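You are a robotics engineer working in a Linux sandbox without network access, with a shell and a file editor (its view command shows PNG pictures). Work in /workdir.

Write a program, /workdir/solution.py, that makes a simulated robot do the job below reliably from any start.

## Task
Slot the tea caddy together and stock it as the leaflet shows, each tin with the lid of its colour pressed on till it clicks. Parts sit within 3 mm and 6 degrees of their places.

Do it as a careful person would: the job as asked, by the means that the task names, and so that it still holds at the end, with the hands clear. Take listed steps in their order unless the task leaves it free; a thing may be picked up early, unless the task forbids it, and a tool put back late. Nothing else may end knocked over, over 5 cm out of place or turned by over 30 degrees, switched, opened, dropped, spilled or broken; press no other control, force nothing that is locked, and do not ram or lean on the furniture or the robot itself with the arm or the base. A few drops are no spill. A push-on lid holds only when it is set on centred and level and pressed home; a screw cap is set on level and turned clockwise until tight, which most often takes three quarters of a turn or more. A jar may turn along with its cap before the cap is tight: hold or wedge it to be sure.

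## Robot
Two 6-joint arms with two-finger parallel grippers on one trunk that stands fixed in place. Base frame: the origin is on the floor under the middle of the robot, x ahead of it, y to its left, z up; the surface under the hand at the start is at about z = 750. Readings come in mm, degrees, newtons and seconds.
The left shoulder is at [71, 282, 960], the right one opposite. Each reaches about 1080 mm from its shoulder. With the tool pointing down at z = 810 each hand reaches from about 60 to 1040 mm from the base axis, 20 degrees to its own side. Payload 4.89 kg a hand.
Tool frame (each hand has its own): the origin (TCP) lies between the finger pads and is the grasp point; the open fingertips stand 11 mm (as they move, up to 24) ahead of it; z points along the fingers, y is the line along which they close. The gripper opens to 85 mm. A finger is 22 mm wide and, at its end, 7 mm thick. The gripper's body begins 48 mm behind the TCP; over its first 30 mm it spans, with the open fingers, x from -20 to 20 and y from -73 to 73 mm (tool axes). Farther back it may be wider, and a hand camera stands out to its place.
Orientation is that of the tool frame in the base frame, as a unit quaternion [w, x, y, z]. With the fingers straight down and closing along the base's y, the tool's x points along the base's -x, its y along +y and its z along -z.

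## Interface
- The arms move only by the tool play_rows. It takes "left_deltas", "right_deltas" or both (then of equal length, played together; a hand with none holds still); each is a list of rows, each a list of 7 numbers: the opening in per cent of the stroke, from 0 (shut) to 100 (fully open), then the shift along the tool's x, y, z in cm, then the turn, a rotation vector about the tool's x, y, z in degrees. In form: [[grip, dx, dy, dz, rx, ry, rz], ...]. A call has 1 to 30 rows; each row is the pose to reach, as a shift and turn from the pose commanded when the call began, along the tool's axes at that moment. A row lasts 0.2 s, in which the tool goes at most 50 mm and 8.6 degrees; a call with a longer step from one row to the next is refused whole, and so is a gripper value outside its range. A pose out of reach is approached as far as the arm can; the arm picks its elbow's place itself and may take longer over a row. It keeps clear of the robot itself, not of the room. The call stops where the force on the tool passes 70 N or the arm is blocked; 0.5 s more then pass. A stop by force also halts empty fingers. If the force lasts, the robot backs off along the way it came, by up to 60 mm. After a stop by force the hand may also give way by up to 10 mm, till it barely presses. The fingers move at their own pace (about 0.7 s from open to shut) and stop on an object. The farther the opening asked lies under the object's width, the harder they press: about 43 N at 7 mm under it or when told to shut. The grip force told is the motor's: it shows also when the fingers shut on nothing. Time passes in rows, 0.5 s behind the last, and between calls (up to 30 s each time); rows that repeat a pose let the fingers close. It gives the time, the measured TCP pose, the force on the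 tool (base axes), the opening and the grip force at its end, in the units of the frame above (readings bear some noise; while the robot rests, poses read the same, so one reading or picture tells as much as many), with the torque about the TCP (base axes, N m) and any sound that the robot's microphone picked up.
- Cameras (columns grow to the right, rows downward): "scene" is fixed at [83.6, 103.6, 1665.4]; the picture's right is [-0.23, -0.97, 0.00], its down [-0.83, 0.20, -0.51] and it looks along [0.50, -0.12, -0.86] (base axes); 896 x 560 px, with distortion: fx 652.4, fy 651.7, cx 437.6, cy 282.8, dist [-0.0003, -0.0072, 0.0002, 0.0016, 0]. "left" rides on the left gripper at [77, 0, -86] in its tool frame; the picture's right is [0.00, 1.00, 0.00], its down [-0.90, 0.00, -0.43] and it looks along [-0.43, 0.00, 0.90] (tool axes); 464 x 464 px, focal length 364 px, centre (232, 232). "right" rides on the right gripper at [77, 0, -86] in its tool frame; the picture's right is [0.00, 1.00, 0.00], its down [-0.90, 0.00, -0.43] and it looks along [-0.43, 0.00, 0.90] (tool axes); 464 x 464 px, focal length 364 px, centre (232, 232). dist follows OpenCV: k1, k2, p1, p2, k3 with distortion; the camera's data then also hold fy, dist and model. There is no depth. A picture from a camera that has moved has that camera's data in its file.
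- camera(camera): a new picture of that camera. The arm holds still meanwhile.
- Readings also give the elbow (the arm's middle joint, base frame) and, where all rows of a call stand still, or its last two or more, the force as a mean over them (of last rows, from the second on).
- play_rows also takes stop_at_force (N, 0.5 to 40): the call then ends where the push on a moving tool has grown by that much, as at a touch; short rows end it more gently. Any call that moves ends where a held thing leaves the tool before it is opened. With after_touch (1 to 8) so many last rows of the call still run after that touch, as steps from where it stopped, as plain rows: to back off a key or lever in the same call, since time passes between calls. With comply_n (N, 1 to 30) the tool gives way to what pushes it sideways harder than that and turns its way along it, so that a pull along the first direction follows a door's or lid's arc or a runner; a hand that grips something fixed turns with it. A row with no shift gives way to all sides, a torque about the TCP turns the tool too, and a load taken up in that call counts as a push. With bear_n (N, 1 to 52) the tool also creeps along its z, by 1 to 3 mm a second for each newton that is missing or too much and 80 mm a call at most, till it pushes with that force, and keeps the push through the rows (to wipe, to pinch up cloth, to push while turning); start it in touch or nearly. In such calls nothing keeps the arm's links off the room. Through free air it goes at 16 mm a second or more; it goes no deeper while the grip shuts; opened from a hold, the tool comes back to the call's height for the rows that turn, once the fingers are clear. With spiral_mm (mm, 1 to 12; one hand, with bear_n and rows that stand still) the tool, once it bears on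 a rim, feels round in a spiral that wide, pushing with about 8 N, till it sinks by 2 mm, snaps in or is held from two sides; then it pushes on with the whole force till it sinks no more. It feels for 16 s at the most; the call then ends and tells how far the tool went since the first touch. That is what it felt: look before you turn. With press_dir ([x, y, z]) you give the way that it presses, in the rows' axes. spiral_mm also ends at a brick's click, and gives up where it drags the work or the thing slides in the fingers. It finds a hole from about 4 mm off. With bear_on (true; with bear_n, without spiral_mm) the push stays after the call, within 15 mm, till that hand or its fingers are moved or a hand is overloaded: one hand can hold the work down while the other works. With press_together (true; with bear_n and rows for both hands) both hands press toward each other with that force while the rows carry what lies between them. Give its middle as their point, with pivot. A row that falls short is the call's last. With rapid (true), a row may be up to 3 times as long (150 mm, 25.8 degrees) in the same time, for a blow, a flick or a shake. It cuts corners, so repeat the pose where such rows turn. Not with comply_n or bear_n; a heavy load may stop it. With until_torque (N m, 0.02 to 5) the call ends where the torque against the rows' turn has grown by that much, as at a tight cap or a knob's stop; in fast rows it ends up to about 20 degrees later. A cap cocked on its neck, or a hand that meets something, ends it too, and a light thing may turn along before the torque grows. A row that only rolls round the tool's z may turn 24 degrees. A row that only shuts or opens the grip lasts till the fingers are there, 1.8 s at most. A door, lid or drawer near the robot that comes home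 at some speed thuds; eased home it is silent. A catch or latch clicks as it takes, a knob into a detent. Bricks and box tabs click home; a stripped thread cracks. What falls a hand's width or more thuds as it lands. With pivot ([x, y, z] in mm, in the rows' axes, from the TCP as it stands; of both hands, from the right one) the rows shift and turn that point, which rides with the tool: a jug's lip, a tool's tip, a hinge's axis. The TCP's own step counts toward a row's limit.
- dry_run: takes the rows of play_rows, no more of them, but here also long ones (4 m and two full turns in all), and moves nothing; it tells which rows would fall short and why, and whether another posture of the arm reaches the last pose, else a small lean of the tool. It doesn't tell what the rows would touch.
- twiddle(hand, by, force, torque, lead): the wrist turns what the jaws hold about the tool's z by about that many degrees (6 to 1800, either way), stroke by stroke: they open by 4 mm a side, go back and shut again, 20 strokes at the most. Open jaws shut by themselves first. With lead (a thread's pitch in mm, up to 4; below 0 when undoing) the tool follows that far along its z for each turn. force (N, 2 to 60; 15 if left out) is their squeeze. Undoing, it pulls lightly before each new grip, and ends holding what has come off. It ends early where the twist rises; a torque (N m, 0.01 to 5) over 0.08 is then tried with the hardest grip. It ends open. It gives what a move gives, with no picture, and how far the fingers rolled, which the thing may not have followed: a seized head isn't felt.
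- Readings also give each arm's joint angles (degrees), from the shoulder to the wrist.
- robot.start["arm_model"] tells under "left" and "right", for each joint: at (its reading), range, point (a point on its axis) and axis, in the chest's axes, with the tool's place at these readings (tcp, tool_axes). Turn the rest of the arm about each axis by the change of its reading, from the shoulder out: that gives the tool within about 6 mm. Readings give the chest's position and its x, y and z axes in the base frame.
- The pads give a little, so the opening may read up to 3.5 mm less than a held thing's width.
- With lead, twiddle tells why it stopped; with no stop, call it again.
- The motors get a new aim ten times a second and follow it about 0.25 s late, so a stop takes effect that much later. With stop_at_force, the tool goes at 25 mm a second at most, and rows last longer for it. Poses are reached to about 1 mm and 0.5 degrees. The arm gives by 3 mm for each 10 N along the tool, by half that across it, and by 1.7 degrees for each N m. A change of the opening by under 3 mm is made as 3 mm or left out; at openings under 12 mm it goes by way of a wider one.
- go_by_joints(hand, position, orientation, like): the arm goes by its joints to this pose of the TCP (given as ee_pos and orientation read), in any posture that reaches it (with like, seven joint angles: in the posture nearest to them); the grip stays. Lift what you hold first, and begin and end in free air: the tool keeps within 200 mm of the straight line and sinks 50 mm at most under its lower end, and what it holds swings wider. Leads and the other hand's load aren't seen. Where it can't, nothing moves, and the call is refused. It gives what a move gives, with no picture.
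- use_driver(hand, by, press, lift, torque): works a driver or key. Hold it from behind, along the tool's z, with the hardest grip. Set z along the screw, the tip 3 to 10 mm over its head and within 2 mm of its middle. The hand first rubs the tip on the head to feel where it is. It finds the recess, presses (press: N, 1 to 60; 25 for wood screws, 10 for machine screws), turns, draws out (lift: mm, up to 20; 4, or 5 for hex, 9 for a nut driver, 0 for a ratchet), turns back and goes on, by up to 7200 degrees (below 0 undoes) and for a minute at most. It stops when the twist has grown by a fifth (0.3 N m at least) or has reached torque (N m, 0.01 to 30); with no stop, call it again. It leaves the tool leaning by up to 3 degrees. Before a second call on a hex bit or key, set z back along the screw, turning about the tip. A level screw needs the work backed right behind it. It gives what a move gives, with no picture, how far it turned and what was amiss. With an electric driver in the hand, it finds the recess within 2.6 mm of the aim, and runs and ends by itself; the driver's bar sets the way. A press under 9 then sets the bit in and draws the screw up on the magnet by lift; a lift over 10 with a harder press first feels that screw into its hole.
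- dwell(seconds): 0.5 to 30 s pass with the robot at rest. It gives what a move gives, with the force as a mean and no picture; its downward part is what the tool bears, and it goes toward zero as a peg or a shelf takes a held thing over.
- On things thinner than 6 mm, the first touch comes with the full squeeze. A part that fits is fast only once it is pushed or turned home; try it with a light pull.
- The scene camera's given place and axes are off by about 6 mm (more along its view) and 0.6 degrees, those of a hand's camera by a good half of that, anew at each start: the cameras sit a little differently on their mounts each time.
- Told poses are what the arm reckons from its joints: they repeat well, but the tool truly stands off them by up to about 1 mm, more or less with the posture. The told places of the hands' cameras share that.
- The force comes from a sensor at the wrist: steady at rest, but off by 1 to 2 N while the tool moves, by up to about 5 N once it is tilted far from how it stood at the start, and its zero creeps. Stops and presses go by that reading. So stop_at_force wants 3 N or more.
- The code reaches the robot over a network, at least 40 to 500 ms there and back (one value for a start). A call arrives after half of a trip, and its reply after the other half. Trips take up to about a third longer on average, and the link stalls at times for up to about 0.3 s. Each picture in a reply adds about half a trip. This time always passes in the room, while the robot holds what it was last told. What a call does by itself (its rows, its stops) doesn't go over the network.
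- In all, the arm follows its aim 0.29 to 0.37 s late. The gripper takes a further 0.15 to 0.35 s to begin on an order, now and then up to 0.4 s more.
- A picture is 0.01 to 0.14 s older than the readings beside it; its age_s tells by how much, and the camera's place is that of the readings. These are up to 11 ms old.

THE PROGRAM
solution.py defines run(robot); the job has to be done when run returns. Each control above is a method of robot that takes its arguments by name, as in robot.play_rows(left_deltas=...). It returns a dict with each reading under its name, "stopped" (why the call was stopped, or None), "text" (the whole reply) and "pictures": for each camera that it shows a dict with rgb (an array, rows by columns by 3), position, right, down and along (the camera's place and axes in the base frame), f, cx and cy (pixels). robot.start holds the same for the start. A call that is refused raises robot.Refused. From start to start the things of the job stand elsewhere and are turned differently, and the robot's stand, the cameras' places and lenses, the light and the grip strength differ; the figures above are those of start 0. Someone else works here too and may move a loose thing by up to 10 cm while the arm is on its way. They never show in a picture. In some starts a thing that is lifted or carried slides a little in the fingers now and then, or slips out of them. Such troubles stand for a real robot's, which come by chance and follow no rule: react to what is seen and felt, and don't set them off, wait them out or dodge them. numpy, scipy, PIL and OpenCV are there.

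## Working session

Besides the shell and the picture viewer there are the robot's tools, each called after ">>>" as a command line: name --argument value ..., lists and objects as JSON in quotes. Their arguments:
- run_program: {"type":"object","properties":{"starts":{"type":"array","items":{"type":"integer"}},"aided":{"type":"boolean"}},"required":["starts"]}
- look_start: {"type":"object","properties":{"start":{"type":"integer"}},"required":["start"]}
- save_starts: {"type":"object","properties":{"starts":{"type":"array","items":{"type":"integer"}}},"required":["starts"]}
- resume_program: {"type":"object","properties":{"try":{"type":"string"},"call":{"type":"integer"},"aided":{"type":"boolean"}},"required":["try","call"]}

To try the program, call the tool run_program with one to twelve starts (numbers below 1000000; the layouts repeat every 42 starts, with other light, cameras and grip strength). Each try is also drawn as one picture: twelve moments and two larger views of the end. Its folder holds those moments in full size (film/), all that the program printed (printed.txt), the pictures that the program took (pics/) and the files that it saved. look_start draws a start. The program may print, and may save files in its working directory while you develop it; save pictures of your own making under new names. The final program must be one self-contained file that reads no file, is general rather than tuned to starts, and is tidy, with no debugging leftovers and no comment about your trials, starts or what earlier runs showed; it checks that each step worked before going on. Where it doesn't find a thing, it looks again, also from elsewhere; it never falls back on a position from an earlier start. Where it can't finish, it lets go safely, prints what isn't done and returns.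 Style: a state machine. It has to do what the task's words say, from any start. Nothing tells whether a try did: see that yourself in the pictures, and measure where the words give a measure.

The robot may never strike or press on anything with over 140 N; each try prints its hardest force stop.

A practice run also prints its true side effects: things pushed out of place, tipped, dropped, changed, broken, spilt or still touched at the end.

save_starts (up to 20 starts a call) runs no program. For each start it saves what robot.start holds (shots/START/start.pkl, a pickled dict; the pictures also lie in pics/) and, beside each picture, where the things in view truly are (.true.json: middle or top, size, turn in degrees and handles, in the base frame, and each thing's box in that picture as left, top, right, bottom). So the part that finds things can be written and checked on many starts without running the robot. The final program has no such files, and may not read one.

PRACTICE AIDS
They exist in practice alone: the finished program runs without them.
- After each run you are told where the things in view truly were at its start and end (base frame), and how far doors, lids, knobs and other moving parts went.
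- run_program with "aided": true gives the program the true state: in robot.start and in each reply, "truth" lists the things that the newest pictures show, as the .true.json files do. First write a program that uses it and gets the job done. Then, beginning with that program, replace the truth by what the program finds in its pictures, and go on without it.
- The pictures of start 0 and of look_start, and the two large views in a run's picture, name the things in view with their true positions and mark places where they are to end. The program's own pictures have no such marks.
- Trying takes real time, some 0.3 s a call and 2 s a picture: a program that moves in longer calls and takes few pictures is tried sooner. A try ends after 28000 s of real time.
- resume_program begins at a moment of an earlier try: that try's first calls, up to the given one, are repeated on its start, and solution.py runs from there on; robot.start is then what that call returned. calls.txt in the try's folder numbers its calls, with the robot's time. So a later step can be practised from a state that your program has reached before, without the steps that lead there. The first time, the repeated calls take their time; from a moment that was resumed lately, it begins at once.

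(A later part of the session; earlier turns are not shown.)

```bash
cd /workdir; cat src/d_view.py src/e_parts.py src/f_find.py
```

```text
# ---------------------------------------------------------------- pictures

HUES = {"red": (2, 8, 0.45), "yellow": (48, 7, 0.6), "green": (136, 25, 0.35), "blue": (219, 10, 0.5),
        "brown": (23, 8, 0.38), "wood": (35, 9, 0.33), "board": (27, 10, 0.33)}


def ramp(value, zero, one):
    return np.clip((value - zero) / (one - zero), 0, 1)


def lookup(image, uv):
    """The image's values at pixel places of any array shape."""
    cloud = uv.reshape(-1, 2).astype(np.float32)
    rows = -(-len(cloud) // 1024)
    cloud = np.resize(cloud, (max(rows, 1), 1024, 2))
    found = cv2.remap(image, cloud, None, cv2.INTER_LINEAR, borderMode=cv2.BORDER_CONSTANT, borderValue=0)
    return found.reshape(-1, *image.shape[2:])[:uv[..., 0].size].reshape(uv.shape[:-1] + image.shape[2:])


class View:
    """A picture with its camera; that of a hand follows the calibration of that hand's mount."""

    def __init__(self, picture, arm=None):
        self.rgb = np.asarray(picture["rgb"])[..., :3]
        axes = np.stack([picture["right"], picture["down"], picture["along"]], 1)
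        self.told = pose(picture["position"], Rotation.from_matrix(axes).as_matrix())
        self.focal = np.array([picture["f"], picture.get("fy", picture["f"])])
        self.centre = np.array([picture["cx"], picture["cy"]]) - 0.5
        self.dist = picture.get("dist")
        self.arm, self.maps = arm, {}
        self.tool, self.opening = (self.told @ inv(CAMERA_MOUNT), arm.opening) if arm else (None, None)

    @property
    def camera(self):
        return nudged(self.told, self.arm.mount) if self.arm else self.told

    @property
    def eye(self):
        return self.camera[:3, 3]

    def project(self, points, camera=None):
        q = apply(inv(self.camera if camera is None else camera), points)
        depth = np.maximum(q[..., 2], 1.0)
        x, y = np.clip(q[..., 0] / depth, -3, 3), np.clip(q[..., 1] / depth, -3, 3)
        if self.dist is not None:
            k1, k2, p1, p2, k3 = self.dist
            r2 = np.minimum(x * x + y * y, 1.5)
            gain = 1 + r2 * (k1 + r2 * (k2 + r2 * k3))
            x, y = x * gain + 2 * p1 * x * y + p2 * (r2 + 2 * x * x), y * gain + p1 * (r2 + 2 * y * y) + 2 * p2 * x * y
        return np.stack([x, y], -1) * self.focal + self.centre

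    def cover(self, solids, grow=0):
        """The pixels that the solids take up, grown by so many pixels."""
        mask = np.zeros(self.rgb.shape[:2], np.uint8)
        back = inv(self.camera)
        for solid in solids:
            corners = solid.corners()
            if (apply(back, corners)[:, 2] < 5).any():
                corners = solid.skin(solid.half.max() / 8)
                corners = corners[apply(back, corners)[:, 2] > 5]
            if len(corners) > 2:
                cv2.fillConvexPoly(mask, cv2.convexHull(self.project(corners).round().astype(np.int32)), 1)
        return cv2.dilate(mask, np.ones((2 * grow + 1, 2 * grow + 1), np.uint8)) > 0

    def clear(self):
        """1 where a pixel shows the room, 0 at the border and behind the hand's own fingers."""
        mask = np.zeros(self.rgb.shape[:2], np.float32)
        mask[3:-3, 3:-3] = 1
        if self.arm:
            fingers = [s.moved(self.tool) for s in finger_solids(self.opening) + PALM_SOLIDS[:2]]
            mask[self.cover(fingers, 3 if self.arm.calibrated else 14)] = 0
        return mask

    def sees(self, points, hiders=()):
        """For each point: whether it is in the picture with none of the solids before it."""
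        seen = lookup(self.clear, self.project(points)) > 0.99
        if seen.any() and len(hiders):
            points = points + 2 * unit(self.eye - points)
            middle = points[seen].mean(0)
            sight = self.eye + np.linspace(0, 1, 40)[:, None] * (middle - self.eye)
            reach = np.linalg.norm(points[seen] - middle, axis=1).max() + 12
            for solid in hiders:
                if solid.distance(sight).min() < reach:
                    seen &= ~solid.hides(self.eye, points, 0.7)
        return seen

    def standout(self):
        """From 0 to 1 for each pixel: whether it is part of a small patch that is brighter than its surroundings."""
        value = cv2.GaussianBlur(self.hsv[..., 2], (0, 0), 1.0)
        floor = cv2.morphologyEx(value, cv2.MORPH_OPEN, cv2.getStructuringElement(cv2.MORPH_ELLIPSE, (65, 65)))
        return ramp(value / floor, 1.15, 1.45)

    def smooth(self):
        return cv2.GaussianBlur(self.rgb.astype(np.float32), (0, 0), 0.7)

    def gradients(self, blur):
        """Per pixel the sums over the colours of gx*gx, gx*gy and gy*gy, in units of the picture's grain."""
        if blur not in self.maps:
            image = cv2.GaussianBlur(self.rgb.astype(np.float32), (0, 0), blur) * blur / 8.8
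            gx, gy = cv2.Sobel(image, -1, 1, 0), cv2.Sobel(image, -1, 0, 1)
            tensor = np.stack([(gx * gx).sum(2), (gx * gy).sum(2), (gy * gy).sum(2)], -1)
            self.maps[blur] = tensor / max(np.percentile(tensor[::3, ::3, 0] + tensor[::3, ::3, 2], 40), 0.3)
        return self.maps[blur]

    def edginess(self, uv, normal, blur=1.1):
        """From 0 to 1: how clearly an edge with this normal passes through each pixel place."""
        xx, xy, yy = np.moveaxis(lookup(self.gradients(blur), uv), -1, 0)
        across = xx * normal[..., 0] ** 2 + 2 * xy * normal[..., 0] * normal[..., 1] + yy * normal[..., 1] ** 2
        strength = np.maximum(np.sqrt(np.maximum(across, 0)) - np.sqrt(np.maximum(xx + yy - across, 0)) - 0.7, 0)
        return strength / (strength + 4.0)

    def hsv(self):
        """Hue, saturation and value, with the camera's colour cast taken out."""
        image = cv2.GaussianBlur(self.rgb.astype(np.float32), (0, 0), 0.9) + 2
        pixels = image[::4, ::4].reshape(-1, 3)
        tint = pixels / pixels.mean(1, keepdims=True)
        grey = tint[(np.ptp(tint, axis=1) < 0.3) & (pixels.mean(1) > 20)]
        cast = np.median(grey, 0) / (0.975, 0.995, 1.03) if len(grey) > 300 else np.ones(3)
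        return cv2.cvtColor((image / np.clip(cast, 0.92, 1.08) / 255).astype(np.float32), cv2.COLOR_RGB2HSV)

    def likeness(self, colour):
        """From 0 to 1 for each pixel: how much it is of that colour."""
        if colour not in self.maps:
            hue, saturation, value = np.moveaxis(self.hsv, -1, 0)
            if colour == "white":
                level = np.percentile(value[self.clear > 0], 25)
                found = ramp(saturation, 0.24, 0.14) * ramp(value, min(1.5 * level, 0.24), min(3.6 * level, 0.6))
            else:
                middle, spread, strength = HUES[colour]
                found = (ramp(np.abs(wrap(hue - middle)), 1.6 * spread, spread) * ramp(saturation, 0.55 * strength, strength)
                         * ramp(value * saturation, 0.02, 0.04))
            self.maps[colour] = found.astype(np.float32)
        return self.maps[colour]

    def snap(self, uv, normal, reach):
        """The offset along the normal to the best edge within reach, and whether there is one."""
        steps = np.arange(-reach - 0.75, reach + 0.76, 0.25)
        along = np.stack([normal[:, 1], -normal[:, 0]], -1)
        line = uv[:, None] + normal[:, None] * steps[:, None]
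        profile = sum(lookup(self.smooth, line + k * along[:, None]) for k in (-1.2, 0, 1.2)) / 3
        slope = np.linalg.norm(profile[:, 4:] - profile[:, :-4], axis=2)
        places = steps[3:-3]
        before, peak, after = slope[:, :-2], slope[:, 1:-1], slope[:, 2:]
        merit = np.where((peak >= before) & (peak >= after), peak / (1 + (places / reach) ** 2), 0)
        rows, best = np.arange(len(uv)), merit.argmax(1)
        before, peak, after = before[rows, best], peak[rows, best], after[rows, best]
        offset = places[best] + 0.125 * np.clip((after - before) / (2 * peak - before - after + 1e-6), -1, 1)
        weight = self.edginess(uv + normal * offset[:, None], normal) * (merit[rows, best] > 0)
        return offset, weight


# ---------------------------------------------------------------- fitting shapes to pictures

class Shape:
    """The solids of a thing and the edges that it shows: straight lines, rims (radius, z) and round sides."""

    def __init__(self, solids, lines=(), rims=(), sides=(), spacing=4.0, detail=None):
        self.solids, self.lines, self.sides, self.spacing = solids, lines, sides, spacing
        self.detail = solids if detail is None else detail
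        points, ways = [], []
        for a, b in lines:
            a, way = np.array(a, float), np.subtract(b, a)
            count = max(3, int(np.linalg.norm(way) / spacing))
            points.append(a + way * (np.arange(count)[:, None] + 1) / (count + 1))
            ways.append(np.tile(unit(way), (count, 1)))
        for radius, z in rims:
            angles = np.linspace(0, 2 * np.pi, int(2 * np.pi * radius / spacing), endpoint=False)
            ring = np.stack([np.cos(angles), np.sin(angles), 0 * angles], -1)
            points.append(radius * ring + z * Z)
            ways.append(np.cross(Z, ring))
        self.points, self.ways = np.vstack(points), np.vstack(ways)

    def skin(self):
        return np.vstack([solid.skin(7.0) for solid in self.solids])

    def at(self, T):
        return [solid.moved(T) for solid in self.solids]

    def edges(self, T, view, hiders=()):
        """Points and directions, in the shape's frame, of the edges that this view can show."""
        eye = apply(inv(T), view.eye)
        points, ways = [self.points], [self.ways]
        for (radius, low, high), sign in itertools.product(self.sides, (1, -1)):
            if np.hypot(*eye[:2]) > radius + 5:
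                angle = np.arctan2(eye[1], eye[0]) + sign * np.arccos(radius / np.hypot(*eye[:2]))
                heights = np.linspace(low, high, max(2, int((high - low) / self.spacing)) + 2)[1:-1, None]
                points.append(radius * np.array([np.cos(angle), np.sin(angle), 0]) + heights * Z)
                ways.append(np.tile(Z, (len(heights), 1)))
        points, ways = np.vstack(points), np.vstack(ways)
        placed = apply(T, points)
        seen = np.linalg.norm(view.project(placed + ways @ T[:3, :3].T) - view.project(placed), axis=1) > 0.15
        for solid in self.detail:
            seen &= ~solid.hides(eye, points, -0.25)
        seen[seen] = view.sees(placed[seen], hiders)
        return points[seen], ways[seen]


def project_edges(view, poses, points, ways):
    """Pixel places and normals of edge points, for one pose or a stack of them."""
    axes = np.swapaxes(poses[..., :3, :3], -1, -2)
    placed = points @ axes + poses[..., None, :3, 3]
    uv = view.project(placed)
    along = unit(view.project(placed + ways @ axes) - uv)
    return uv, np.stack([-along[..., 1], along[..., 0]], -1)


def edge_scores(shape, poses, views, hiders=(), tolerance=0.0, most=160):
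    """For each of some nearby poses, from 0 to 1: how well edges within the tolerance bear the shape out."""
    poses = np.asarray(poses)
    total, count = np.zeros(len(poses)), 0
    middle = poses[np.linalg.norm(poses[:, :3, 3] - poses[:, :3, 3].mean(0), axis=1).argmin()]
    for view in views:
        points, ways = shape.edges(middle, view, hiders)
        every = len(points) // most + 1
        if len(points):
            pixels = tolerance * view.focal[0] / np.linalg.norm(apply(middle, points.mean(0)) - view.eye)
            blur = 1.1 if pixels < 2.5 else 2.0 if pixels < 5 else 3.5
            for i in range(0, len(poses), 2000):
                uv, normal = project_edges(view, poses[i:i + 2000], points[::every], ways[::every])
                total[i:i + 2000] += every * view.edginess(uv, normal, blur).sum(1)
            count += len(points)
    return total / max(count, 20)


def pose_grid(T, **spans):
    """Poses round T; each of x, y, z, rx, ry, rz that is given as (half range, step) is varied."""
    names = ("x", "y", "z", "rx", "ry", "rz")
    values = [np.arange(-round(spans[n][0] / spans[n][1]), round(spans[n][0] / spans[n][1]) + 1) * spans[n][1]
              if n in spans else [0.0] for n in names]
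    steps = np.stack(np.meshgrid(*values), -1).reshape(-1, 6)
    grid = np.tile(np.eye(4), (len(steps), 1, 1))
    grid[:, :3, :3], grid[:, :3, 3] = turn(steps[:, 3:]), steps[:, :3]
    return T @ grid


def sweep(shape, T, views, hiders=(), **spans):
    """The pose of a grid round T at which the edges fit best."""
    grid = pose_grid(T, **spans)
    tolerance = max(step for name, (_, step) in spans.items() if len(name) == 1)
    return grid[edge_scores(shape, grid, views, hiders, tolerance).argmax()]


def refine(shape, T, views, slack, hiders=(), reaches=(3.0, 2.0, 1.5), arm=None, prior=None):
    """Fits the pose to the edges; slack is how far it may stray from the prior along and about its own axes.

    With arm, that hand's camera mount is fitted along. Returns the pose and the share of edge points borne out."""
    prior = T if prior is None else prior
    slack = np.r_[np.maximum(slack, 1e-3), [4.0] * 3 + [0.5] * 3 if arm else []]
    step = np.r_[(inv(prior) @ T)[:3, 3], turn_of(inv(prior) @ T), arm.mount if arm else []]
    support = 0.0
    for reach in reaches:
        T, matches, count = nudged(prior, step), [], 0
        for view in views:
            points, ways = shape.edges(T, view, hiders)
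            count += len(points)
            if len(points):
                uv, normal = project_edges(view, T, points, ways)
                offset, weight = view.snap(uv, normal, reach)
                matches.append((view, points, uv + normal * offset[:, None], normal, weight))
        if count < 8:
            return T, 0.0

        def misses(step):
            T = nudged(prior, step)
            return np.concatenate([((view.project(apply(T, points), nudged(view.told, step[6:]) if arm else None) - found)
                                    * normal).sum(1) for view, points, found, normal, _ in matches])

        weights = np.concatenate([match[4] for match in matches])
        miss = misses(step)
        slopes = np.stack([(misses(step + 0.01 * e) - miss) / 0.01 for e in np.eye(len(step))], 1)
        change = np.zeros(len(step))
        for k in range(6):
            w = weights / (1 + ((miss + slopes @ change) / (reach / min(1 + k, 3.5))) ** 2)
            change = -np.linalg.solve((slopes.T * w) @ slopes + np.diag(slack ** -2.0), (slopes.T * w) @ miss + step / slack ** 2)
        step = step + change
        support = ((np.abs(miss + slopes @ change) < 0.9) & (weights > 0.15)).sum() / max(count, 20)
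        if arm:
            arm.mount = step[6:]
    return nudged(prior, step), support


# ---------------------------------------------------------------- the parts
# Each shape's origin is the middle of its underside. The caddy's x runs from left to right, its y to the back.

TABLE_Z = 750.0
TABLE_WIDTH = 695.0
BASE_TOP, GROOVE_FLOOR, PITCH = 20.0, 10.0, 68.0
WALL_TOP = BASE_TOP + 44.0
NOTCH_DEPTH = 22.0
TRAY_TOP, FIN_TOP = 6.0, 26.5
RACK_FLOOR, RACK_PITCH = 8.0, 34.0
TIN_HEIGHT, POT_HEIGHT, LID_HEIGHT, CLIP_HEIGHT = 74.0, 70.0, 14.0, 21.0
CLIP_DEPTH = 18.0
TEA_COLOURS, POT_COLOURS = ("green", "red", "yellow"), ("white", "brown", "blue")


def outline(x0, y0, x1, y1, z):
    corners = [(x0, y0, z), (x1, y0, z), (x1, y1, z), (x0, y1, z)]
    return list(zip(corners, corners[1:] + corners[:1]))


def box_lines(x0, y0, z0, x1, y1, z1):
    return (outline(x0, y0, x1, y1, z0) + outline(x0, y0, x1, y1, z1)
            + [((x, y, z0), (x, y, z1)) for x in (x0, x1) for y in (y0, y1)])


def wall_shape(length, height, notches, from_top):
    """A 5 mm board along x with notches in its upper or lower edge."""
    cut, back = (height, 0.0) if from_top else (0.0, height)
    floor = height - NOTCH_DEPTH if from_top else NOTCH_DEPTH
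    lead = cut + 1.5 * np.sign(floor - cut)
    ends = [-length / 2] + [x + side * 2.8 for x in notches for side in (-1, 1)] + [length / 2]
    detail, lines = [box((ends[0], -2.5, back), (ends[-1], 2.5, floor))], []
    for x0, x1 in zip(ends[::2], ends[1::2]):
        detail.append(box((x0, -2.5, back), (x1, 2.5, lead)))
        detail.append(box((x0 + 1.5 * (x0 > ends[0]), -2.5, back), (x1 - 1.5 * (x1 < ends[-1]), 2.5, cut)))
        lines += [((x0 + 1, y, cut), (x1 - 1, y, cut)) for y in (-2.5, 2.5)]
    for y in (-2.5, 2.5):
        lines += [((ends[0], y, back), (ends[-1], y, back))] + [((x, y, 0), (x, y, height)) for x in (ends[0], ends[-1])]
        lines += [((x, y, floor), (x, y, lead)) for x in ends[1:-1]] + [((x - 2.2, y, floor), (x + 2.2, y, floor)) for x in notches]
    lines += [((x, -2.2, z), (x, 2.2, z)) for x in (ends[0], ends[-1]) for z in (0, height)]
    lines += [((x, -2.2, z), (x, 2.2, z)) for x in ends[1:-1] for z in (floor, lead)]
    return Shape([box((ends[0], -2.5, 0), (ends[-1], 2.5, height))], lines, detail=detail)


def joined(parts, spacing):
    """One shape made of (shape, pose) pairs."""
    return Shape([solid for shape, T in parts for solid in shape.at(T)],
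                 [apply(T, line) for shape, T in parts for line in shape.lines
                  if np.linalg.norm(np.subtract(*line)) > 30], spacing=spacing)


GROOVES = PITCH * np.array([-1.5, -0.5, 0.5, 1.5])
BASE = Shape([box((-123, -90, 0), (123, 90, BASE_TOP))], outline(-123, -90, 123, 90, BASE_TOP))
GROOVED_BASE = Shape(BASE.solids, BASE.lines + [((x + s, -78, BASE_TOP), (x + s, 78, BASE_TOP)) for x in GROOVES for s in (-3, 3)])
SHORT_WALL = wall_shape(160, 54, (-PITCH, 0, PITCH), True)
LONG_WALL = wall_shape(228, 44, GROOVES, False)
TALL_WALL = wall_shape(228, 105, GROOVES, False)
TIN = Shape([drum(26, 0, 64), drum(24, 60, TIN_HEIGHT)], rims=[(26, 0), (22.9, TIN_HEIGHT)], sides=[(26, 2, 60)], spacing=3,
            detail=[drum(26, 0, 62), drum(22.9, 60, TIN_HEIGHT)])
POT = Shape([drum(25, 0, POT_HEIGHT), drum(22, 60, 88)], rims=[(25, 0), (25, POT_HEIGHT), (23, POT_HEIGHT)],
            sides=[(25, 2, 68)], spacing=3, detail=[drum(25, 0, POT_HEIGHT), drum(20.5, 60, 86)])
LID = Shape([drum(27.3, 0, LID_HEIGHT)], rims=[(27.3, 0), (27.2, LID_HEIGHT - 0.2)], sides=[(27.3, 1, 13)], spacing=3)
CLIP = Shape([box((-20, -5.5, 0), (20, 5.5, CLIP_HEIGHT))], box_lines(-20, -5.5, 0, 20, 5.5, CLIP_HEIGHT), spacing=2)

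TABLE = Shape([box((0, 0, -40), (TABLE_WIDTH, 1200, 0))],
              [((0, 0, 0), (TABLE_WIDTH, 0, 0))] + [((x, 0, 0), (x, 700, 0)) for x in (0, TABLE_WIDTH)], spacing=10)
ROOM_WALL = box((TABLE_WIDTH, -2000, -750), (TABLE_WIDTH + 400, 2500, 1500))
TRAY = Shape([box((-130, -145, 0), (130, 145, TRAY_TOP))] + [box((x - 20, -124, 0), (x + 20, -119.4, FIN_TOP)) for x in (-80, 4, 88)],
             outline(-130, -145, 130, 145, TRAY_TOP), spacing=8)
RACK = Shape([box((-126, -60, 0), (126, 60, 22))], outline(-126, -60, 126, 60, 22), spacing=8)
RACK_WALLS = [TALL_WALL, LONG_WALL, LONG_WALL] + [SHORT_WALL] * 4
SHEET = pose((0, 0, 8.5), turn(X * 59.7))
LEAFLET = Shape([box((-210, 0, -4), (210, 299, 0)).moved(SHEET), box((-210, 0, 0), (210, 170, 4)),
                 box((-210, 100, 0), (210, 170, 170))],
                [apply(SHEET, line) for line in outline(-210, 0, 210, 299, 0)], spacing=8)
LEAFLET.detail = []
PLAN_MIDDLE, PLAN_PITCH, PLAN_TINS, PLAN_POTS, PLAN_CLIPS = 100.6, 25.6, 58.0, 32.5, 19.3
ROBOT_BODY = [box((-110, -520, 0), (150, 520, 800)), drum(45, 800, 1500).moved(pose((-40, 0, 0))),
              drum(70, 790, 900).moved(pose((60, 420, 0))), drum(70, 790, 900).moved(pose((60, -420, 0)))]

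# The middles of the areas in which the fixtures are searched for, along the table's axes.
BASE_ON_TABLE, RACK_ON_TABLE = flat((185, 160, 0)), flat((199, 390, 0))
TRAY_ON_TABLE, LEAFLET_ON_TABLE = flat((485, 185, 0)), flat((320, 550, 0))


def rack_slot(index):
    return flat(((index - 3) * RACK_PITCH, 0, RACK_FLOOR), 90)


FULL_RACK = joined([(shape, rack_slot(i)) for i, shape in enumerate(RACK_WALLS)], 8)
ON_TABLE = (8, 8, 1.0, 0, 0, 3)


# ---------------------------------------------------------------- finding the fixtures

def plan_view(view, image, frame, size, step):
    """An image of this view, redrawn on the xy plane of frame, from its origin on."""
    x, y = np.meshgrid(np.arange(0, size[0], step), np.arange(0, size[1], step))
    return lookup(image, view.project(apply(frame, np.stack([x, y, 0 * x], -1))))


def base_candidates(view, count=4):
    """Poses at which this view shows a patch of the base's colour, size and stripes."""
    step, corner = 4.0, np.array([0.0, -800.0, TABLE_Z + BASE_TOP])
    board = plan_view(view, view.likeness("board") * view.clear, pose(corner), (1100, 1600), step)
    value = plan_view(view, np.log(view.hsv[..., 2]), pose(corner), (1100, 1600), step)
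    stripes = np.clip(3 * (ndimage.grey_closing(value, 5) - value), 0, 1) * ndimage.minimum_filter(ndimage.grey_closing(board, 5), 5)
    x, y = np.meshgrid(*[np.arange(-44, 45) * step] * 2)
    yaws, scores = np.arange(0, 180, 4.0), []
    for yaw in yaws:
        u, v, _ = np.moveaxis(np.abs(np.stack([x, y, 0 * x], -1) @ turn(Z * yaw)), -1, 0)
        inside, near = (u < 123) & (v < 90), (u < 145) & (v < 112)
        groove = (np.abs(u % PITCH - PITCH / 2) < 5) & (u < 110) & (v < 78)
        patch = inside / inside.sum() - 0.7 * (near & ~inside) / (near & ~inside).sum()
        lines = groove / groove.sum() - inside / inside.sum()
        scores.append(cv2.filter2D(board, -1, patch.astype(np.float32), borderType=cv2.BORDER_CONSTANT)
                      + cv2.filter2D(stripes, -1, lines.astype(np.float32), borderType=cv2.BORDER_CONSTANT))
    scores, found = np.array(scores), []
    for _ in range(count):
        k, row, column = np.unravel_index(scores.argmax(), scores.shape)
        if scores[k, row, column] < 0.3:
            break
        found.append(flat(corner + (column * step, row * step, -BASE_TOP), yaws[k]))
        scores[:, max(row - 12, 0):row + 13, max(column - 12, 0):column + 13] = 0
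    return found


def locate_base(view):
    """The base's pose as this view shows it, its back turned away from the robot; None if it is not there."""
    best, found = 0.45, None
    for T in base_candidates(view):
        T = sweep(GROOVED_BASE, T, [view], x=(12, 3), y=(15, 3), rz=(6, 1.5))
        T, support = refine(GROOVED_BASE, T, [view], ON_TABLE)
        support *= min(1.0, len(GROOVED_BASE.edges(T, view)[0]) / len(GROOVED_BASE.points) + 0.2)
        if support > best:
            best, found = support, T if T[:2, 1] @ T[:2, 3] > 0 else T @ flat((0, 0, 0), 180)
    return found


def locate_table(base, views):
    """The frame of the table's front left corner; None if the views do not bear it out."""
    grid = base @ pose_grid(np.eye(4), x=(48, 4), y=(48, 4), rz=(12, 1.5)) @ inv(BASE_ON_TABLE)
    T = grid[edge_scores(TABLE, grid, views, BASE.at(base), 5.0).argmax()]
    T, support = refine(TABLE, T, views, (15, 15, 2, 0, 0, 2), BASE.at(base), (6, 4, 2))
    return flat((*T[:2, 3], TABLE_Z), heading(T[:3, 0])) if support > 0.25 else None


def locate_fixture(shape, T, views, hiders, span):
    """The pose of something that stands level within span of T, and the share of its edges borne out."""
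    views = sorted(views, key=lambda view: -len(shape.edges(T, view, hiders)[0]))[:4]
    T = sweep(shape, T, views, hiders, x=(span, 5), y=(span, 5), rz=(12, 1.5))
    return refine(shape, T, views, ON_TABLE, hiders, (5, 3, 2, 1.5))


def read_leaflet(leaflet, views, hiders):
    """The colours of the tins, the pots and the clips from left to right, as the plan on the leaflet shows them."""
    def row(height, half_size, colours):
        x, y = np.meshgrid(np.linspace(-1, 1, 5) * half_size[0], np.linspace(-1, 1, 5) * half_size[1])
        shares = np.zeros((3, 3))
        for column, view in itertools.product(range(3), views):
            points = apply(leaflet @ SHEET, np.stack([x + PLAN_MIDDLE + (column - 1) * PLAN_PITCH, y + height, 0 * x], -1))
            points = points.reshape(-1, 3)
            if not any(solid.hides(view.eye, points, 2.0).any() for solid in hiders):
                shares[column] += [lookup(view.likeness(c) * view.clear, view.project(points)).mean() for c in colours]
        orders = sorted(itertools.permutations(range(3)), key=lambda order: -shares[range(3), order].sum())
        lead = shares[range(3), orders[0]].sum() - shares[range(3), orders[1]].sum()
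        return [colours[i] for i in orders[0]] if lead > 0.25 else None

    return row(PLAN_TINS, (5, 5), TEA_COLOURS), row(PLAN_POTS, (8, 5), POT_COLOURS)
```

```bash
cd /workdir; cat src/g_stock.py src/h_cell.py src/i_plan.py
```

```text
# ---------------------------------------------------------------- finding loose things

def resting(shape, poses, tray):
    """Level poses brought down on the table or the tray, or tipped where they lie across the tray's edge."""
    poses = np.array(poses).reshape(-1, 4, 4)
    solid = shape.solids[0]
    corners = solid.corners() @ poses[:, :3, :3].transpose(0, 2, 1)
    poses[:, 2, 3] = tray[2, 3] - corners[..., 2].min(1)
    middle = (poses[:, :3, 3] + corners.mean(1)) * (1, 1, 0) + tray[2, 3] * Z
    local = apply(inv(tray), middle)
    beyond = (local - np.clip(local, -TRAY.solids[0].half, TRAY.solids[0].half)) * (1, 1, 0) @ tray[:3, :3].T
    outside, away = np.linalg.norm(beyond, axis=1), unit(beyond)
    extent = ((corners - corners.mean(1, keepdims=True)) * away[:, None]).sum(2).max(1)
    tilt = np.where((outside > 0) & (outside < extent), np.degrees(np.arctan2(TRAY_TOP, outside + extent)), 0)
    tipping, heel = turn(np.cross(Z, away) * tilt[:, None]), middle + away * extent[:, None]
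    poses[:, :3, 3] = heel + (tipping @ (poses[:, :3, 3] - heel)[..., None])[..., 0] + TRAY_TOP * (outside == 0)[:, None] * Z
    poses[:, :3, :3] = tipping @ poses[:, :3, :3]
    return poses


def colour_share(shape, T, colour, views, hiders=()):
    """How much of the thing's visible body shows that colour."""
    skin, shares = shape.solids[0].skin(min(4.0, shape.solids[0].half.min() / 2)), []
    for view in views:
        eye = apply(inv(T), view.eye)
        seen = ~np.any([solid.hides(eye, skin, -0.3) for solid in shape.solids], 0)
        points = apply(T, skin[seen & (shape.solids[0].distance(skin + unit(eye - skin)) > 0.15)])
        uv = view.project(points[view.sees(points, hiders)])
        shares.append(lookup(view.likeness(colour), uv))
    shares = np.concatenate(shares)
    return shares.sum() / max(len(shares), 20)


def colour_peaks(colour, size, height, views, table, known, count):
    """Places on the table where the views agree on a patch of that colour at that height, among no known things."""
    step, frame, sums = 3.0, table @ pose((0, 0, height)), 0
    for view in views:
        free = view.clear * ~view.cover(known, 2)
        image = view.likeness(colour) * (view.standout * view.cover(TABLE.at(table)) if colour == "white" else 1)
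        sums = sums + plan_view(view, np.dstack([image * free, free]), frame, (TABLE_WIDTH, 800), step)
    votes = ndimage.gaussian_filter(sums[..., 0] / (sums[..., 1] + 0.7), size / 4 / step)
    rows, columns = np.nonzero((votes == ndimage.maximum_filter(votes, 9)) & (votes > 0.03))
    return [apply(table, (columns[i] * step, rows[i] * step, 0)) for i in np.argsort(-votes[rows, columns])[:count]]


def stances(shape, place, tray, stance):
    """Poses in which a thing may rest, turned by stance, with its middle near this place."""
    oblong = not shape.solids[0].cylinder or stance[2, 2] < 0.5 > -stance[2, 2]
    span, step = (12, 2) if shape is CLIP else (27, 3)
    level = pose_grid(pose(place), x=(span, step), y=(span, step), **({"rz": (90, 7.5)} if oblong else {}))
    return resting(shape, level @ pose(axes=stance) @ pose(-shape.solids[0].T[:3, 3]), tray)


def best_of(shape, poses, views, hiders, tolerance):
    """Of many poses near each other, the one whose edges fit best."""
    groups = np.round(poses[:, :3, 0] / 0.5) @ (1, 10, 100)
    scores = np.zeros(len(poses))
    for group in np.unique(groups):
        scores[groups == group] = edge_scores(shape, poses[groups == group], views, hiders, tolerance, 60)
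    return poses[scores.argmax()]


def nearest_views(views, place, count, hiders=()):
    """The views that show a place best: near, and with nothing in the way."""
    marks = place + np.vstack([18 * np.eye(3), -18 * np.eye(3)[:2]])
    merits = [view.sees(marks, hiders).mean() ** 2 / np.linalg.norm(view.eye - place) for view in views]
    return [views[i] for i in np.argsort(merits)[::-1][:count] if merits[i] > 0]


def fit_loose(shape, colour, T, views, hiders):
    """The pose fitted from near T, and a merit from 0 to 1 for how well edges and colour bear it out."""
    slack = (6, 6, 2, 5, 5, 0) if shape.solids[0].cylinder else (5, 5, 3, 8, 8, 8) if shape is CLIP else (3, 2, 2, 2, 1, 1)
    T, support = refine(shape, T, views, slack, hiders, (3, 2.5, 2, 1.5))
    return T, support * min(1.0, colour_share(shape, T, colour, views, hiders) / 0.55)


def find_loose(shape, colour, views, table, tray, known, ways=None):
    """The likeliest pose of a loose thing among the known solids, and its merit."""
    size, height = 2 * shape.solids[0].half[0], min(2 * shape.solids[0].half[2], 20)
    height = POT_HEIGHT + 5 if shape is POT and colour == "white" else height
    best = None, 0.0
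    for place in colour_peaks(colour, size, height, views, table, known, 8):
        near = nearest_views(views, place + height * Z, 5, known)
        starts = [stances(shape, place, tray, stance) for stance in ways or [np.eye(3)] + [turn(X * 90)] * (shape is CLIP)]
        if shape is CLIP:
            starts += [pose_grid(tray @ fin.T @ pose((0, 0, FIN_TOP / 2 - CLIP_DEPTH)), x=(8, 2), z=(2, 2)) for fin in TRAY.solids[1:]
                       if fin.distance(apply(inv(tray), place)) < 20]
        for poses in starts if near else ():
            found = fit_loose(shape, colour, best_of(shape, poses, near, known, 2.5), near, known)
            if found[1] > best[1] and TABLE.solids[0].distance(apply(inv(table), found[0][:3, 3]) * (1, 1, 0)) < 2:
                best = found
        if best[1] > 0.7:
            break
    return best

# ---------------------------------------------------------------- the robot among its things

SURE, SEEN = 0.68, 0.45


def upright(T):
    return T[2, 2] > 0.8


class Thing:
    """A part or a fixture: what it is, where it was last seen and, while it is held, how it sits in the hand."""

    def __init__(self, name, shape, T=None, colour=None):
        self.name, self.shape, self.T, self.colour = name, shape, T, colour
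        self.in_hand, self.width = None, None

    @property
    def solids(self):
        return [] if self.T is None else self.shape.at(self.T)


class Cell:
    """Both arms and all that is known of the room round them."""

    def __init__(self, robot):
        self.robot, self.readings = robot, dict(robot.start)
        self.arms = [Arm(robot, hand, self.readings) for hand in HANDS]
        self.left, self.right = self.arms
        self.table = Thing("table", TABLE)
        self.base = Thing("base", BASE)
        self.tray = Thing("tray", TRAY)
        self.rack = Thing("rack", RACK)
        self.leaflet = Thing("leaflet", LEAFLET)
        self.parts = []
        self.unexplored = [box((260, -1500, 0), (1800, 1500, TABLE_Z + 220))]

    def things(self, without=()):
        everything = [self.table, self.base, self.tray, self.rack, self.leaflet] + self.parts
        return [t for t in everything if t.T is not None and t.in_hand is None and t not in without]

    def hiders(self, without=()):
        return [solid for thing in self.things((self.table, *without)) for solid in thing.solids]

    def other(self, arm):
        return self.right if arm is self.left else self.left

    def room(self, without=()):
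        """All that stands still and must not be touched."""
        wall = [] if self.table.T is None else [ROOM_WALL.moved(self.table.T)]
        return ROBOT_BODY + wall + self.unexplored + [solid for thing in self.things(without) for solid in thing.solids]

    def go(self, arm, goal, without=(), grip=None):
        """Takes a free way to goal, parking the other arm first if that is in the way."""
        other = self.other(arm)
        if self.table.T is not None and not other.parked:
            self.park(other)
        way = arm.route(goal, self.room(without) + other.solids())
        if way is None:
            raise NoWay(f"the {arm.hand} arm finds no free way")
        arm.parked = False
        arm.move(*way, grip=grip)

    def park(self, arm):
        """Draws an arm back to its own side, out of the other one's way."""
        room = self.room()
        for bearing, radius in itertools.product((25, 10, 0, -15, -30), (300, 380)):
            way = turn(Z * arm.side * bearing) @ X
            goal = pose(arm.shoulder * (1, 1, 0) + radius * way + 1120 * Z, hand_down(heading(way)))
            if arm.arm_clearance(goal, room)[0] > 15 and arm.hand_clearance(goal, arm.swept(), room)[0] > 25:
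                path = arm.route(goal, room + self.other(arm).solids())
                if path:
                    arm.move(*path)
                    break
        arm.parked = True

    def vantages(self, arm, target, distance, without=(), leans=(-25, -10, 5, 20, 35), unlike=(), spread=30.0,
                 toward=None, size=15.0):
        """Tool poses, the handiest first, from which the hand's camera has the target in clear sight.

        The line of sight differs by about spread from those of the views in unlike and is near the direction toward."""
        mount = nudged(CAMERA_MOUNT, arm.mount)
        poses, costs = [], []
        for yaw, lean, scale, aside in itertools.product(range(0, 360, 15), leans, (1.0, 1.25), (0, 14)):
            axes = hand_down(yaw, lean)
            sight = axes @ turn(Y * aside) @ mount[:3, 2]
            T = pose(target - sight * distance * scale - axes @ mount[:3, 3], axes)
            gap, angle = apart(arm.aim, T)
            cost = gap / 200 + angle / 45 + 8 * (scale - 1) + aside / 20 + abs(lean) / 60
            cost += sum(max(0, spread - angle_between(sight, target - view.eye)) / 3 for view in unlike)
            costs.append(cost + (0 if toward is None else angle_between(sight, toward) / 3))
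            poses.append(T)
        poses, costs = np.array(poses), np.array(costs)
        room, hiders = self.room(), self.hiders(without)
        spare = arm.arm_clearance(poses, room + (self.other(arm).solids() if self.other(arm).parked else []))
        marks = target + size * np.array([X, -X, Y, -Y, 0 * Z])
        for i in np.flatnonzero(spare > 0):
            eye = apply(poses[i], mount[:3, 3])
            costs[i] += 12 * np.any([solid.hides(eye, marks) for solid in hiders] + [marks[:, 0] > np.inf], 0).mean()
        for i in costs.argsort():
            if spare[i] > 0 and arm.hand_clearance(poses[i], arm.swept(), room)[0] > 20:
                yield poses[i]

    def look(self, arm, target, distance, **options):
        """A view of the target from this hand's camera."""
        for T in itertools.islice(self.vantages(arm, np.asarray(target, float), distance, **options), 12):
            try:
                self.go(arm, T)
                return arm.picture()
            except NoWay:
                continue
        raise NoWay(f"the {arm.hand} hand finds no place to look from")

    def calibrate(self, arm):
        """Fits the camera's mount, and the base's pose with it, to views of the base from several sides."""
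        views = []
        for bearing, slant, x, y in ((0, 0, 90, 0), (0, 0, -90, 0), (-90, 30, 60, 0), (0, 30, 0, 60), (90, 30, -60, 0),
                                     (180, 30, 0, -60)):
            toward = self.base.T[:3, :3] @ turn(Z * bearing) @ turn(-Y * slant) @ -Z
            views.append(self.look(arm, apply(self.base.T, (x, y, BASE_TOP)), 300, without=[self.base], toward=toward,
                                   leans=(-25, 5)))
        T, support = refine(BASE, self.base.T, views, (8, 8, 3, 0.1, 0.1, 3), self.hiders([self.base]),
                            (12, 8, 5, 3, 2, 1.5), arm)
        if support < 0.5:
            raise Trouble(f"the {arm.hand} camera does not bear out the base")
        if self.other(arm).calibrated:
            shift = self.base.T[:3, 3] - T[:3, 3]
            arm.shift, arm.aim = arm.shift + shift, shifted(arm.aim, shift)
        else:
            self.base.T = T
        arm.calibrated = True
        return views

    def follow_base(self, views, hiders=()):
        """Notes where the base stands now; what sits in it goes along. Returns whether the views show it there."""
        hiders = self.hiders([self.base]) + list(hiders)
        if sum(len(BASE.edges(self.base.T, view, hiders)[0]) for view in views) < 25:
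            return True
        T, support = refine(BASE, self.base.T, views, (0.4, 0.4, 0, 0, 0, 0.15), hiders, (4, 2.5, 1.5))
        if support > 0.5:
            self.move_base(T)
        return support > 0.5

    def move_base(self, T):
        for part in self.parts:
            if part.T is not None and BASE.solids[0].distance(apply(inv(self.base.T), part.T[:3, 3]) * (1, 1, 0)) < 0.1:
                part.T = T @ inv(self.base.T) @ part.T
        self.base.T = T

    def fit(self, thing, views):
        """The pose of a thing near where it is thought to be, and how well the views bear it out."""
        hiders = self.hiders([thing])
        found = fit_loose(thing.shape, thing.colour, thing.T, views, hiders)
        if found[1] < SURE:
            T = sweep(thing.shape, thing.T, views, hiders, x=(6, 1.5), y=(6, 1.5), z=(4.5, 1.5))
            found = max(found, fit_loose(thing.shape, thing.colour, T, views, hiders), key=lambda pair: pair[1])
        return found

    def inspect(self, arm, thing, unlike=()):
        """A close and slanted view of a thing; of a flat one, from the side of a face."""
        solid = thing.solids[0]
        middle, across = solid.T[:3, 3], solid.T[:3, 1] if upright(solid.T) else solid.T[:3, 2]
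        across = across * np.sign(across @ (middle - (unlike[-1].eye if unlike else arm.shoulder))) * (-1 if unlike else 1)
        toward = None if solid.cylinder else 0.5 * across - Z
        distance = 190 + solid.half.max()
        for scale in (1.0, 1.5):
            try:
                return self.look(arm, middle + 0.5 * solid.half[2] * Z, distance * scale, without=[thing], toward=toward,
                                 unlike=unlike, size=0.6 * min(solid.half[0], 25))
            except NoWay:
                continue
        raise NoWay(f"the {thing.name} cannot be looked at")

# ---------------------------------------------------------------- planning a move

Grasp = collections.namedtuple("Grasp", "tool width cost")
Kind = collections.namedtuple("Kind", "turns grasps entry push")
Plan = collections.namedtuple("Plan", "arm grasp turn target cost")
APPROACH, JAW_PLAY, RELEASE_PLAY = 75.0, 11.0, 6.5


def pinch(tip, axes, width, cost):
    """The grasp that brings the middle of the fingertips to tip when they have closed to width."""
    return Grasp(pose(np.asarray(tip) - fingertip(width) * axes[:, 2], axes), width, cost)


def from_above(width, floors, leans, places=(0,), yaw=0.0):
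    """Grasps whose fingertips reach down to one of the floors, the first of which is the best."""
    return [pinch((x, 0, floor + FINGER_HALF_WIDTH * abs(np.sin(np.radians(lean)))), hand_down(yaw, lean), width,
                  abs(lean) / 6 + abs(floor - floors[0]) / 2 + abs(x) / 6)
            for floor, lean, x in itertools.product(floors, leans, places)]


def slanted_clip_grasps():
    """Grasps by a clip's ends that keep clear of the table both while it lies and when it stands."""
    grasps = []
    for slant, back, side in itertools.product((25, 35, 45, 55, 65), (0, 3), (90, -90)):
        sine, cosine = np.sin(np.radians(slant)), np.cos(np.radians(slant))
        tip = (0, 4.0 - back - FINGER_HALF_WIDTH * cosine, 1.5 + FINGER_HALF_WIDTH * sine)
        grasps.append(pinch(tip, turn(X * slant) @ hand_down(side), 40, back + abs(slant - 45) / 10))
    return grasps


LEANS = (0, 15, -15, 30, -30)
ROUND, TWO_WAYS = np.arange(0, 360, 15), (0, 180)
KINDS = {SHORT_WALL: Kind(TWO_WAYS, from_above(5, (30,), LEANS), 10, 18),
         LONG_WALL: Kind(TWO_WAYS, from_above(5, (20,), LEANS), 44, 22),
         TALL_WALL: Kind(TWO_WAYS, from_above(5, (78,), LEANS), 44, 22),
         TIN: Kind(ROUND, from_above(52, (48.5, 53), LEANS + (42, -42)) + [g._replace(cost=1) for g in from_above(48, (65,), (0,))], 44, 0),
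         POT: Kind(ROUND, from_above(50, (49, 56), LEANS + (42, -42)), 48, 0),
         LID: Kind(ROUND, from_above(54.6, (2, 5, 7.5), LEANS), 13, 32),
         CLIP: Kind(TWO_WAYS, from_above(11, (5, 9), LEANS, (0, 9, -9)), 18, 25)}
END_GRASPS = from_above(40, (4, 9), LEANS, yaw=90)
SLANTED_GRASPS = slanted_clip_grasps()
LYING_GRASPS = [pinch((0, depth, CLIP_HEIGHT / 2), turn(X * 90) @ hand_down(yaw), 40 if yaw % 180 else CLIP_HEIGHT, 4 - depth)
                for depth in (3.5, 1.0, -1.8) for yaw in (90, 270, 0, 180)]


class Planner:
    """Chooses the arm and the grasp with which a thing can be both picked up and put down."""

    def __init__(self, cell, thing, ignoring=()):
        self.cell, self.thing, self.kind = cell, thing, KINDS[thing.shape]
        self.room = cell.room((thing, *ignoring))
        self.turns = np.array([flat((0, 0, 0), angle) for angle in self.kind.turns])
        self.picks = {}

    def costs(self, arm, poses, ways, opening):
        """For each tool pose, what it costs to work there, coming in and leaving by the ways; infinite if barred."""
        stops = [poses + way[:, :, None] * (0, 0, 0, 1) for way in (np.c_[way, np.zeros(len(poses))] for way in ways)]
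        spare = np.min([arm.arm_clearance(stop, self.room) for stop in [poses] + stops], 0)
        costs = np.full(len(poses), np.inf)
        for i in np.flatnonzero((spare > 0) & (poses[:, 2, 2] < -0.3)):
            points = hand_points(round(opening))
            path = [poses[i]] + [between(poses[i], stop[i], share) for stop in stops for share in (0.1, 0.25, 0.5, 1)]
            if arm.hand_clearance(poses[i], points, self.room)[0] > 0.7:
                gaps = arm.hand_clearance(path, points, self.room)
                if gaps.min() > 0.7:
                    costs[i] = 12 / min(gaps[1:].min(), 8) + 4 / min(gaps[0], 8) + max(0, 20 - spare[i]) / 6
        return costs

    def pick(self, arm, grasp):
        """The cost of the best way to take the thing with this grasp, and the turn of the thing that it goes with."""
        if (arm, id(grasp)) not in self.picks:
            poses = self.thing.T @ self.turns @ grasp.tool
            ways = [-APPROACH * poses[:, :3, 2], np.tile(APPROACH * Z, (len(poses), 1))]
            costs = self.costs(arm, poses, ways, grasp.width + JAW_PLAY) + [apart(arm.aim, T)[1] / 150 for T in poses]
            self.picks[arm, id(grasp)] = costs.min(), self.turns[costs.argmin()]
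        return self.picks[arm, id(grasp)]

    def place(self, arm, in_hand, width, targets, start):
        """The cost of the best way to put the thing, held like this, on one of the targets, and its pose there."""
        places = (np.array(targets)[:, None] @ self.turns).reshape(-1, 4, 4)
        poses = places @ inv(in_hand)
        ways = [np.tile((self.kind.entry + 45) * Z, (len(poses), 1))]
        costs = self.costs(arm, poses, ways, width + RELEASE_PLAY) + [apart(start, T)[1] / 150 for T in poses]
        return costs.min(), places[costs.argmin()]

    def plan(self, grasps, targets):
        """The cheapest plan that takes the thing to one of the targets, or None."""
        best = Plan(None, None, None, None, np.inf)
        options = [(grasp.cost + (0 if arm.calibrated else 6) + (2 if arm.parked else 0), arm, grasp)
                   for arm in self.cell.arms for grasp in grasps]
        for cost, arm, grasp in sorted(options, key=lambda option: option[0]):
            if cost + 4 > best.cost:
                break
            picking, turned = self.pick(arm, grasp)
            if cost + picking + 2 < best.cost:
                placing, target = self.place(arm, inv(grasp.tool), grasp.width, targets, self.thing.T @ turned @ grasp.tool)
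                if cost + picking + placing < best.cost:
                    best = Plan(arm, grasp, turned, target, cost + picking + placing)
        return best if best.arm else None

    def free_spots(self, count=5):
        """Places on the table or the tray with the most room round them, well within reach."""
        cell = self.cell
        u, v = np.meshgrid(np.arange(60, TABLE_WIDTH - 60, 15), np.arange(45, 520, 15))
        places = apply(cell.table.T, np.stack([u, v, 0 * u], -1).reshape(-1, 3))
        beyond = np.abs(apply(inv(cell.tray.T), places))[:, :2] - TRAY.solids[0].half[:2]
        places[:, 2] += TRAY_TOP * (beyond.max(1) < 0)
        solids = [s for s in self.room if s.distance(places - 3 * Z).min() > 0 or s.T[2, 3] > TABLE_Z + TRAY_TOP]
        room = nearest(places + 10 * Z, solids, 110.0)
        merits = np.where((np.abs(beyond.max(1)) > 34) & (room > 42), room, -np.inf)
        merits -= np.maximum(np.linalg.norm(places - cell.left.shoulder, axis=1) - 800, 0) / 2
        spots = []
        while len(spots) < count and merits.max() > -np.inf:
            spots.append(places[merits.argmax()])
            merits[np.linalg.norm(places - spots[-1], axis=1) < 70] = -np.inf
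        return spots

    def resting_places(self, stance):
        """Poses, turned by stance, in which the thing can be set down for a while."""
        cell, shape = self.cell, self.thing.shape
        if shape in RACK_WALLS:
            slots = [cell.rack.T @ rack_slot(i) for i in range(len(RACK_WALLS))]
            walls = [part.T[:3, 3] for part in cell.things([self.thing]) if part.shape in RACK_WALLS]
            gaps = [min([np.linalg.norm(slot[:3, 3] - wall) for wall in walls] + [90]) for slot in slots]
            return [slot for slot, gap in zip(slots, gaps) if gap > max(max(gaps) - 5, 25)]
        yaws = (0,) if shape.solids[0].cylinder else range(0, 180 if upright(pose(axes=stance)) else 360, 30)
        level = [flat(spot, yaw) @ pose(axes=stance) @ pose(-shape.solids[0].T[:3, 3]) for spot in self.free_spots() for yaw in yaws]
        return list(resting(shape, level, cell.tray.T)) if level else []

    def stopover(self):
        """A plan that sets the thing down where it is easier to take, upright if that can be done; or None."""
        stands = self.resting_places(np.eye(3))
        if not stands:
            return None
        if self.thing.shape is not CLIP:
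            return self.plan(self.kind.grasps, stands)
        if upright(self.thing.T):
            return self.plan(self.kind.grasps + END_GRASPS, stands)
        return self.plan(SLANTED_GRASPS, stands) or self.plan(LYING_GRASPS, self.resting_places(turn(X * 90)))
```

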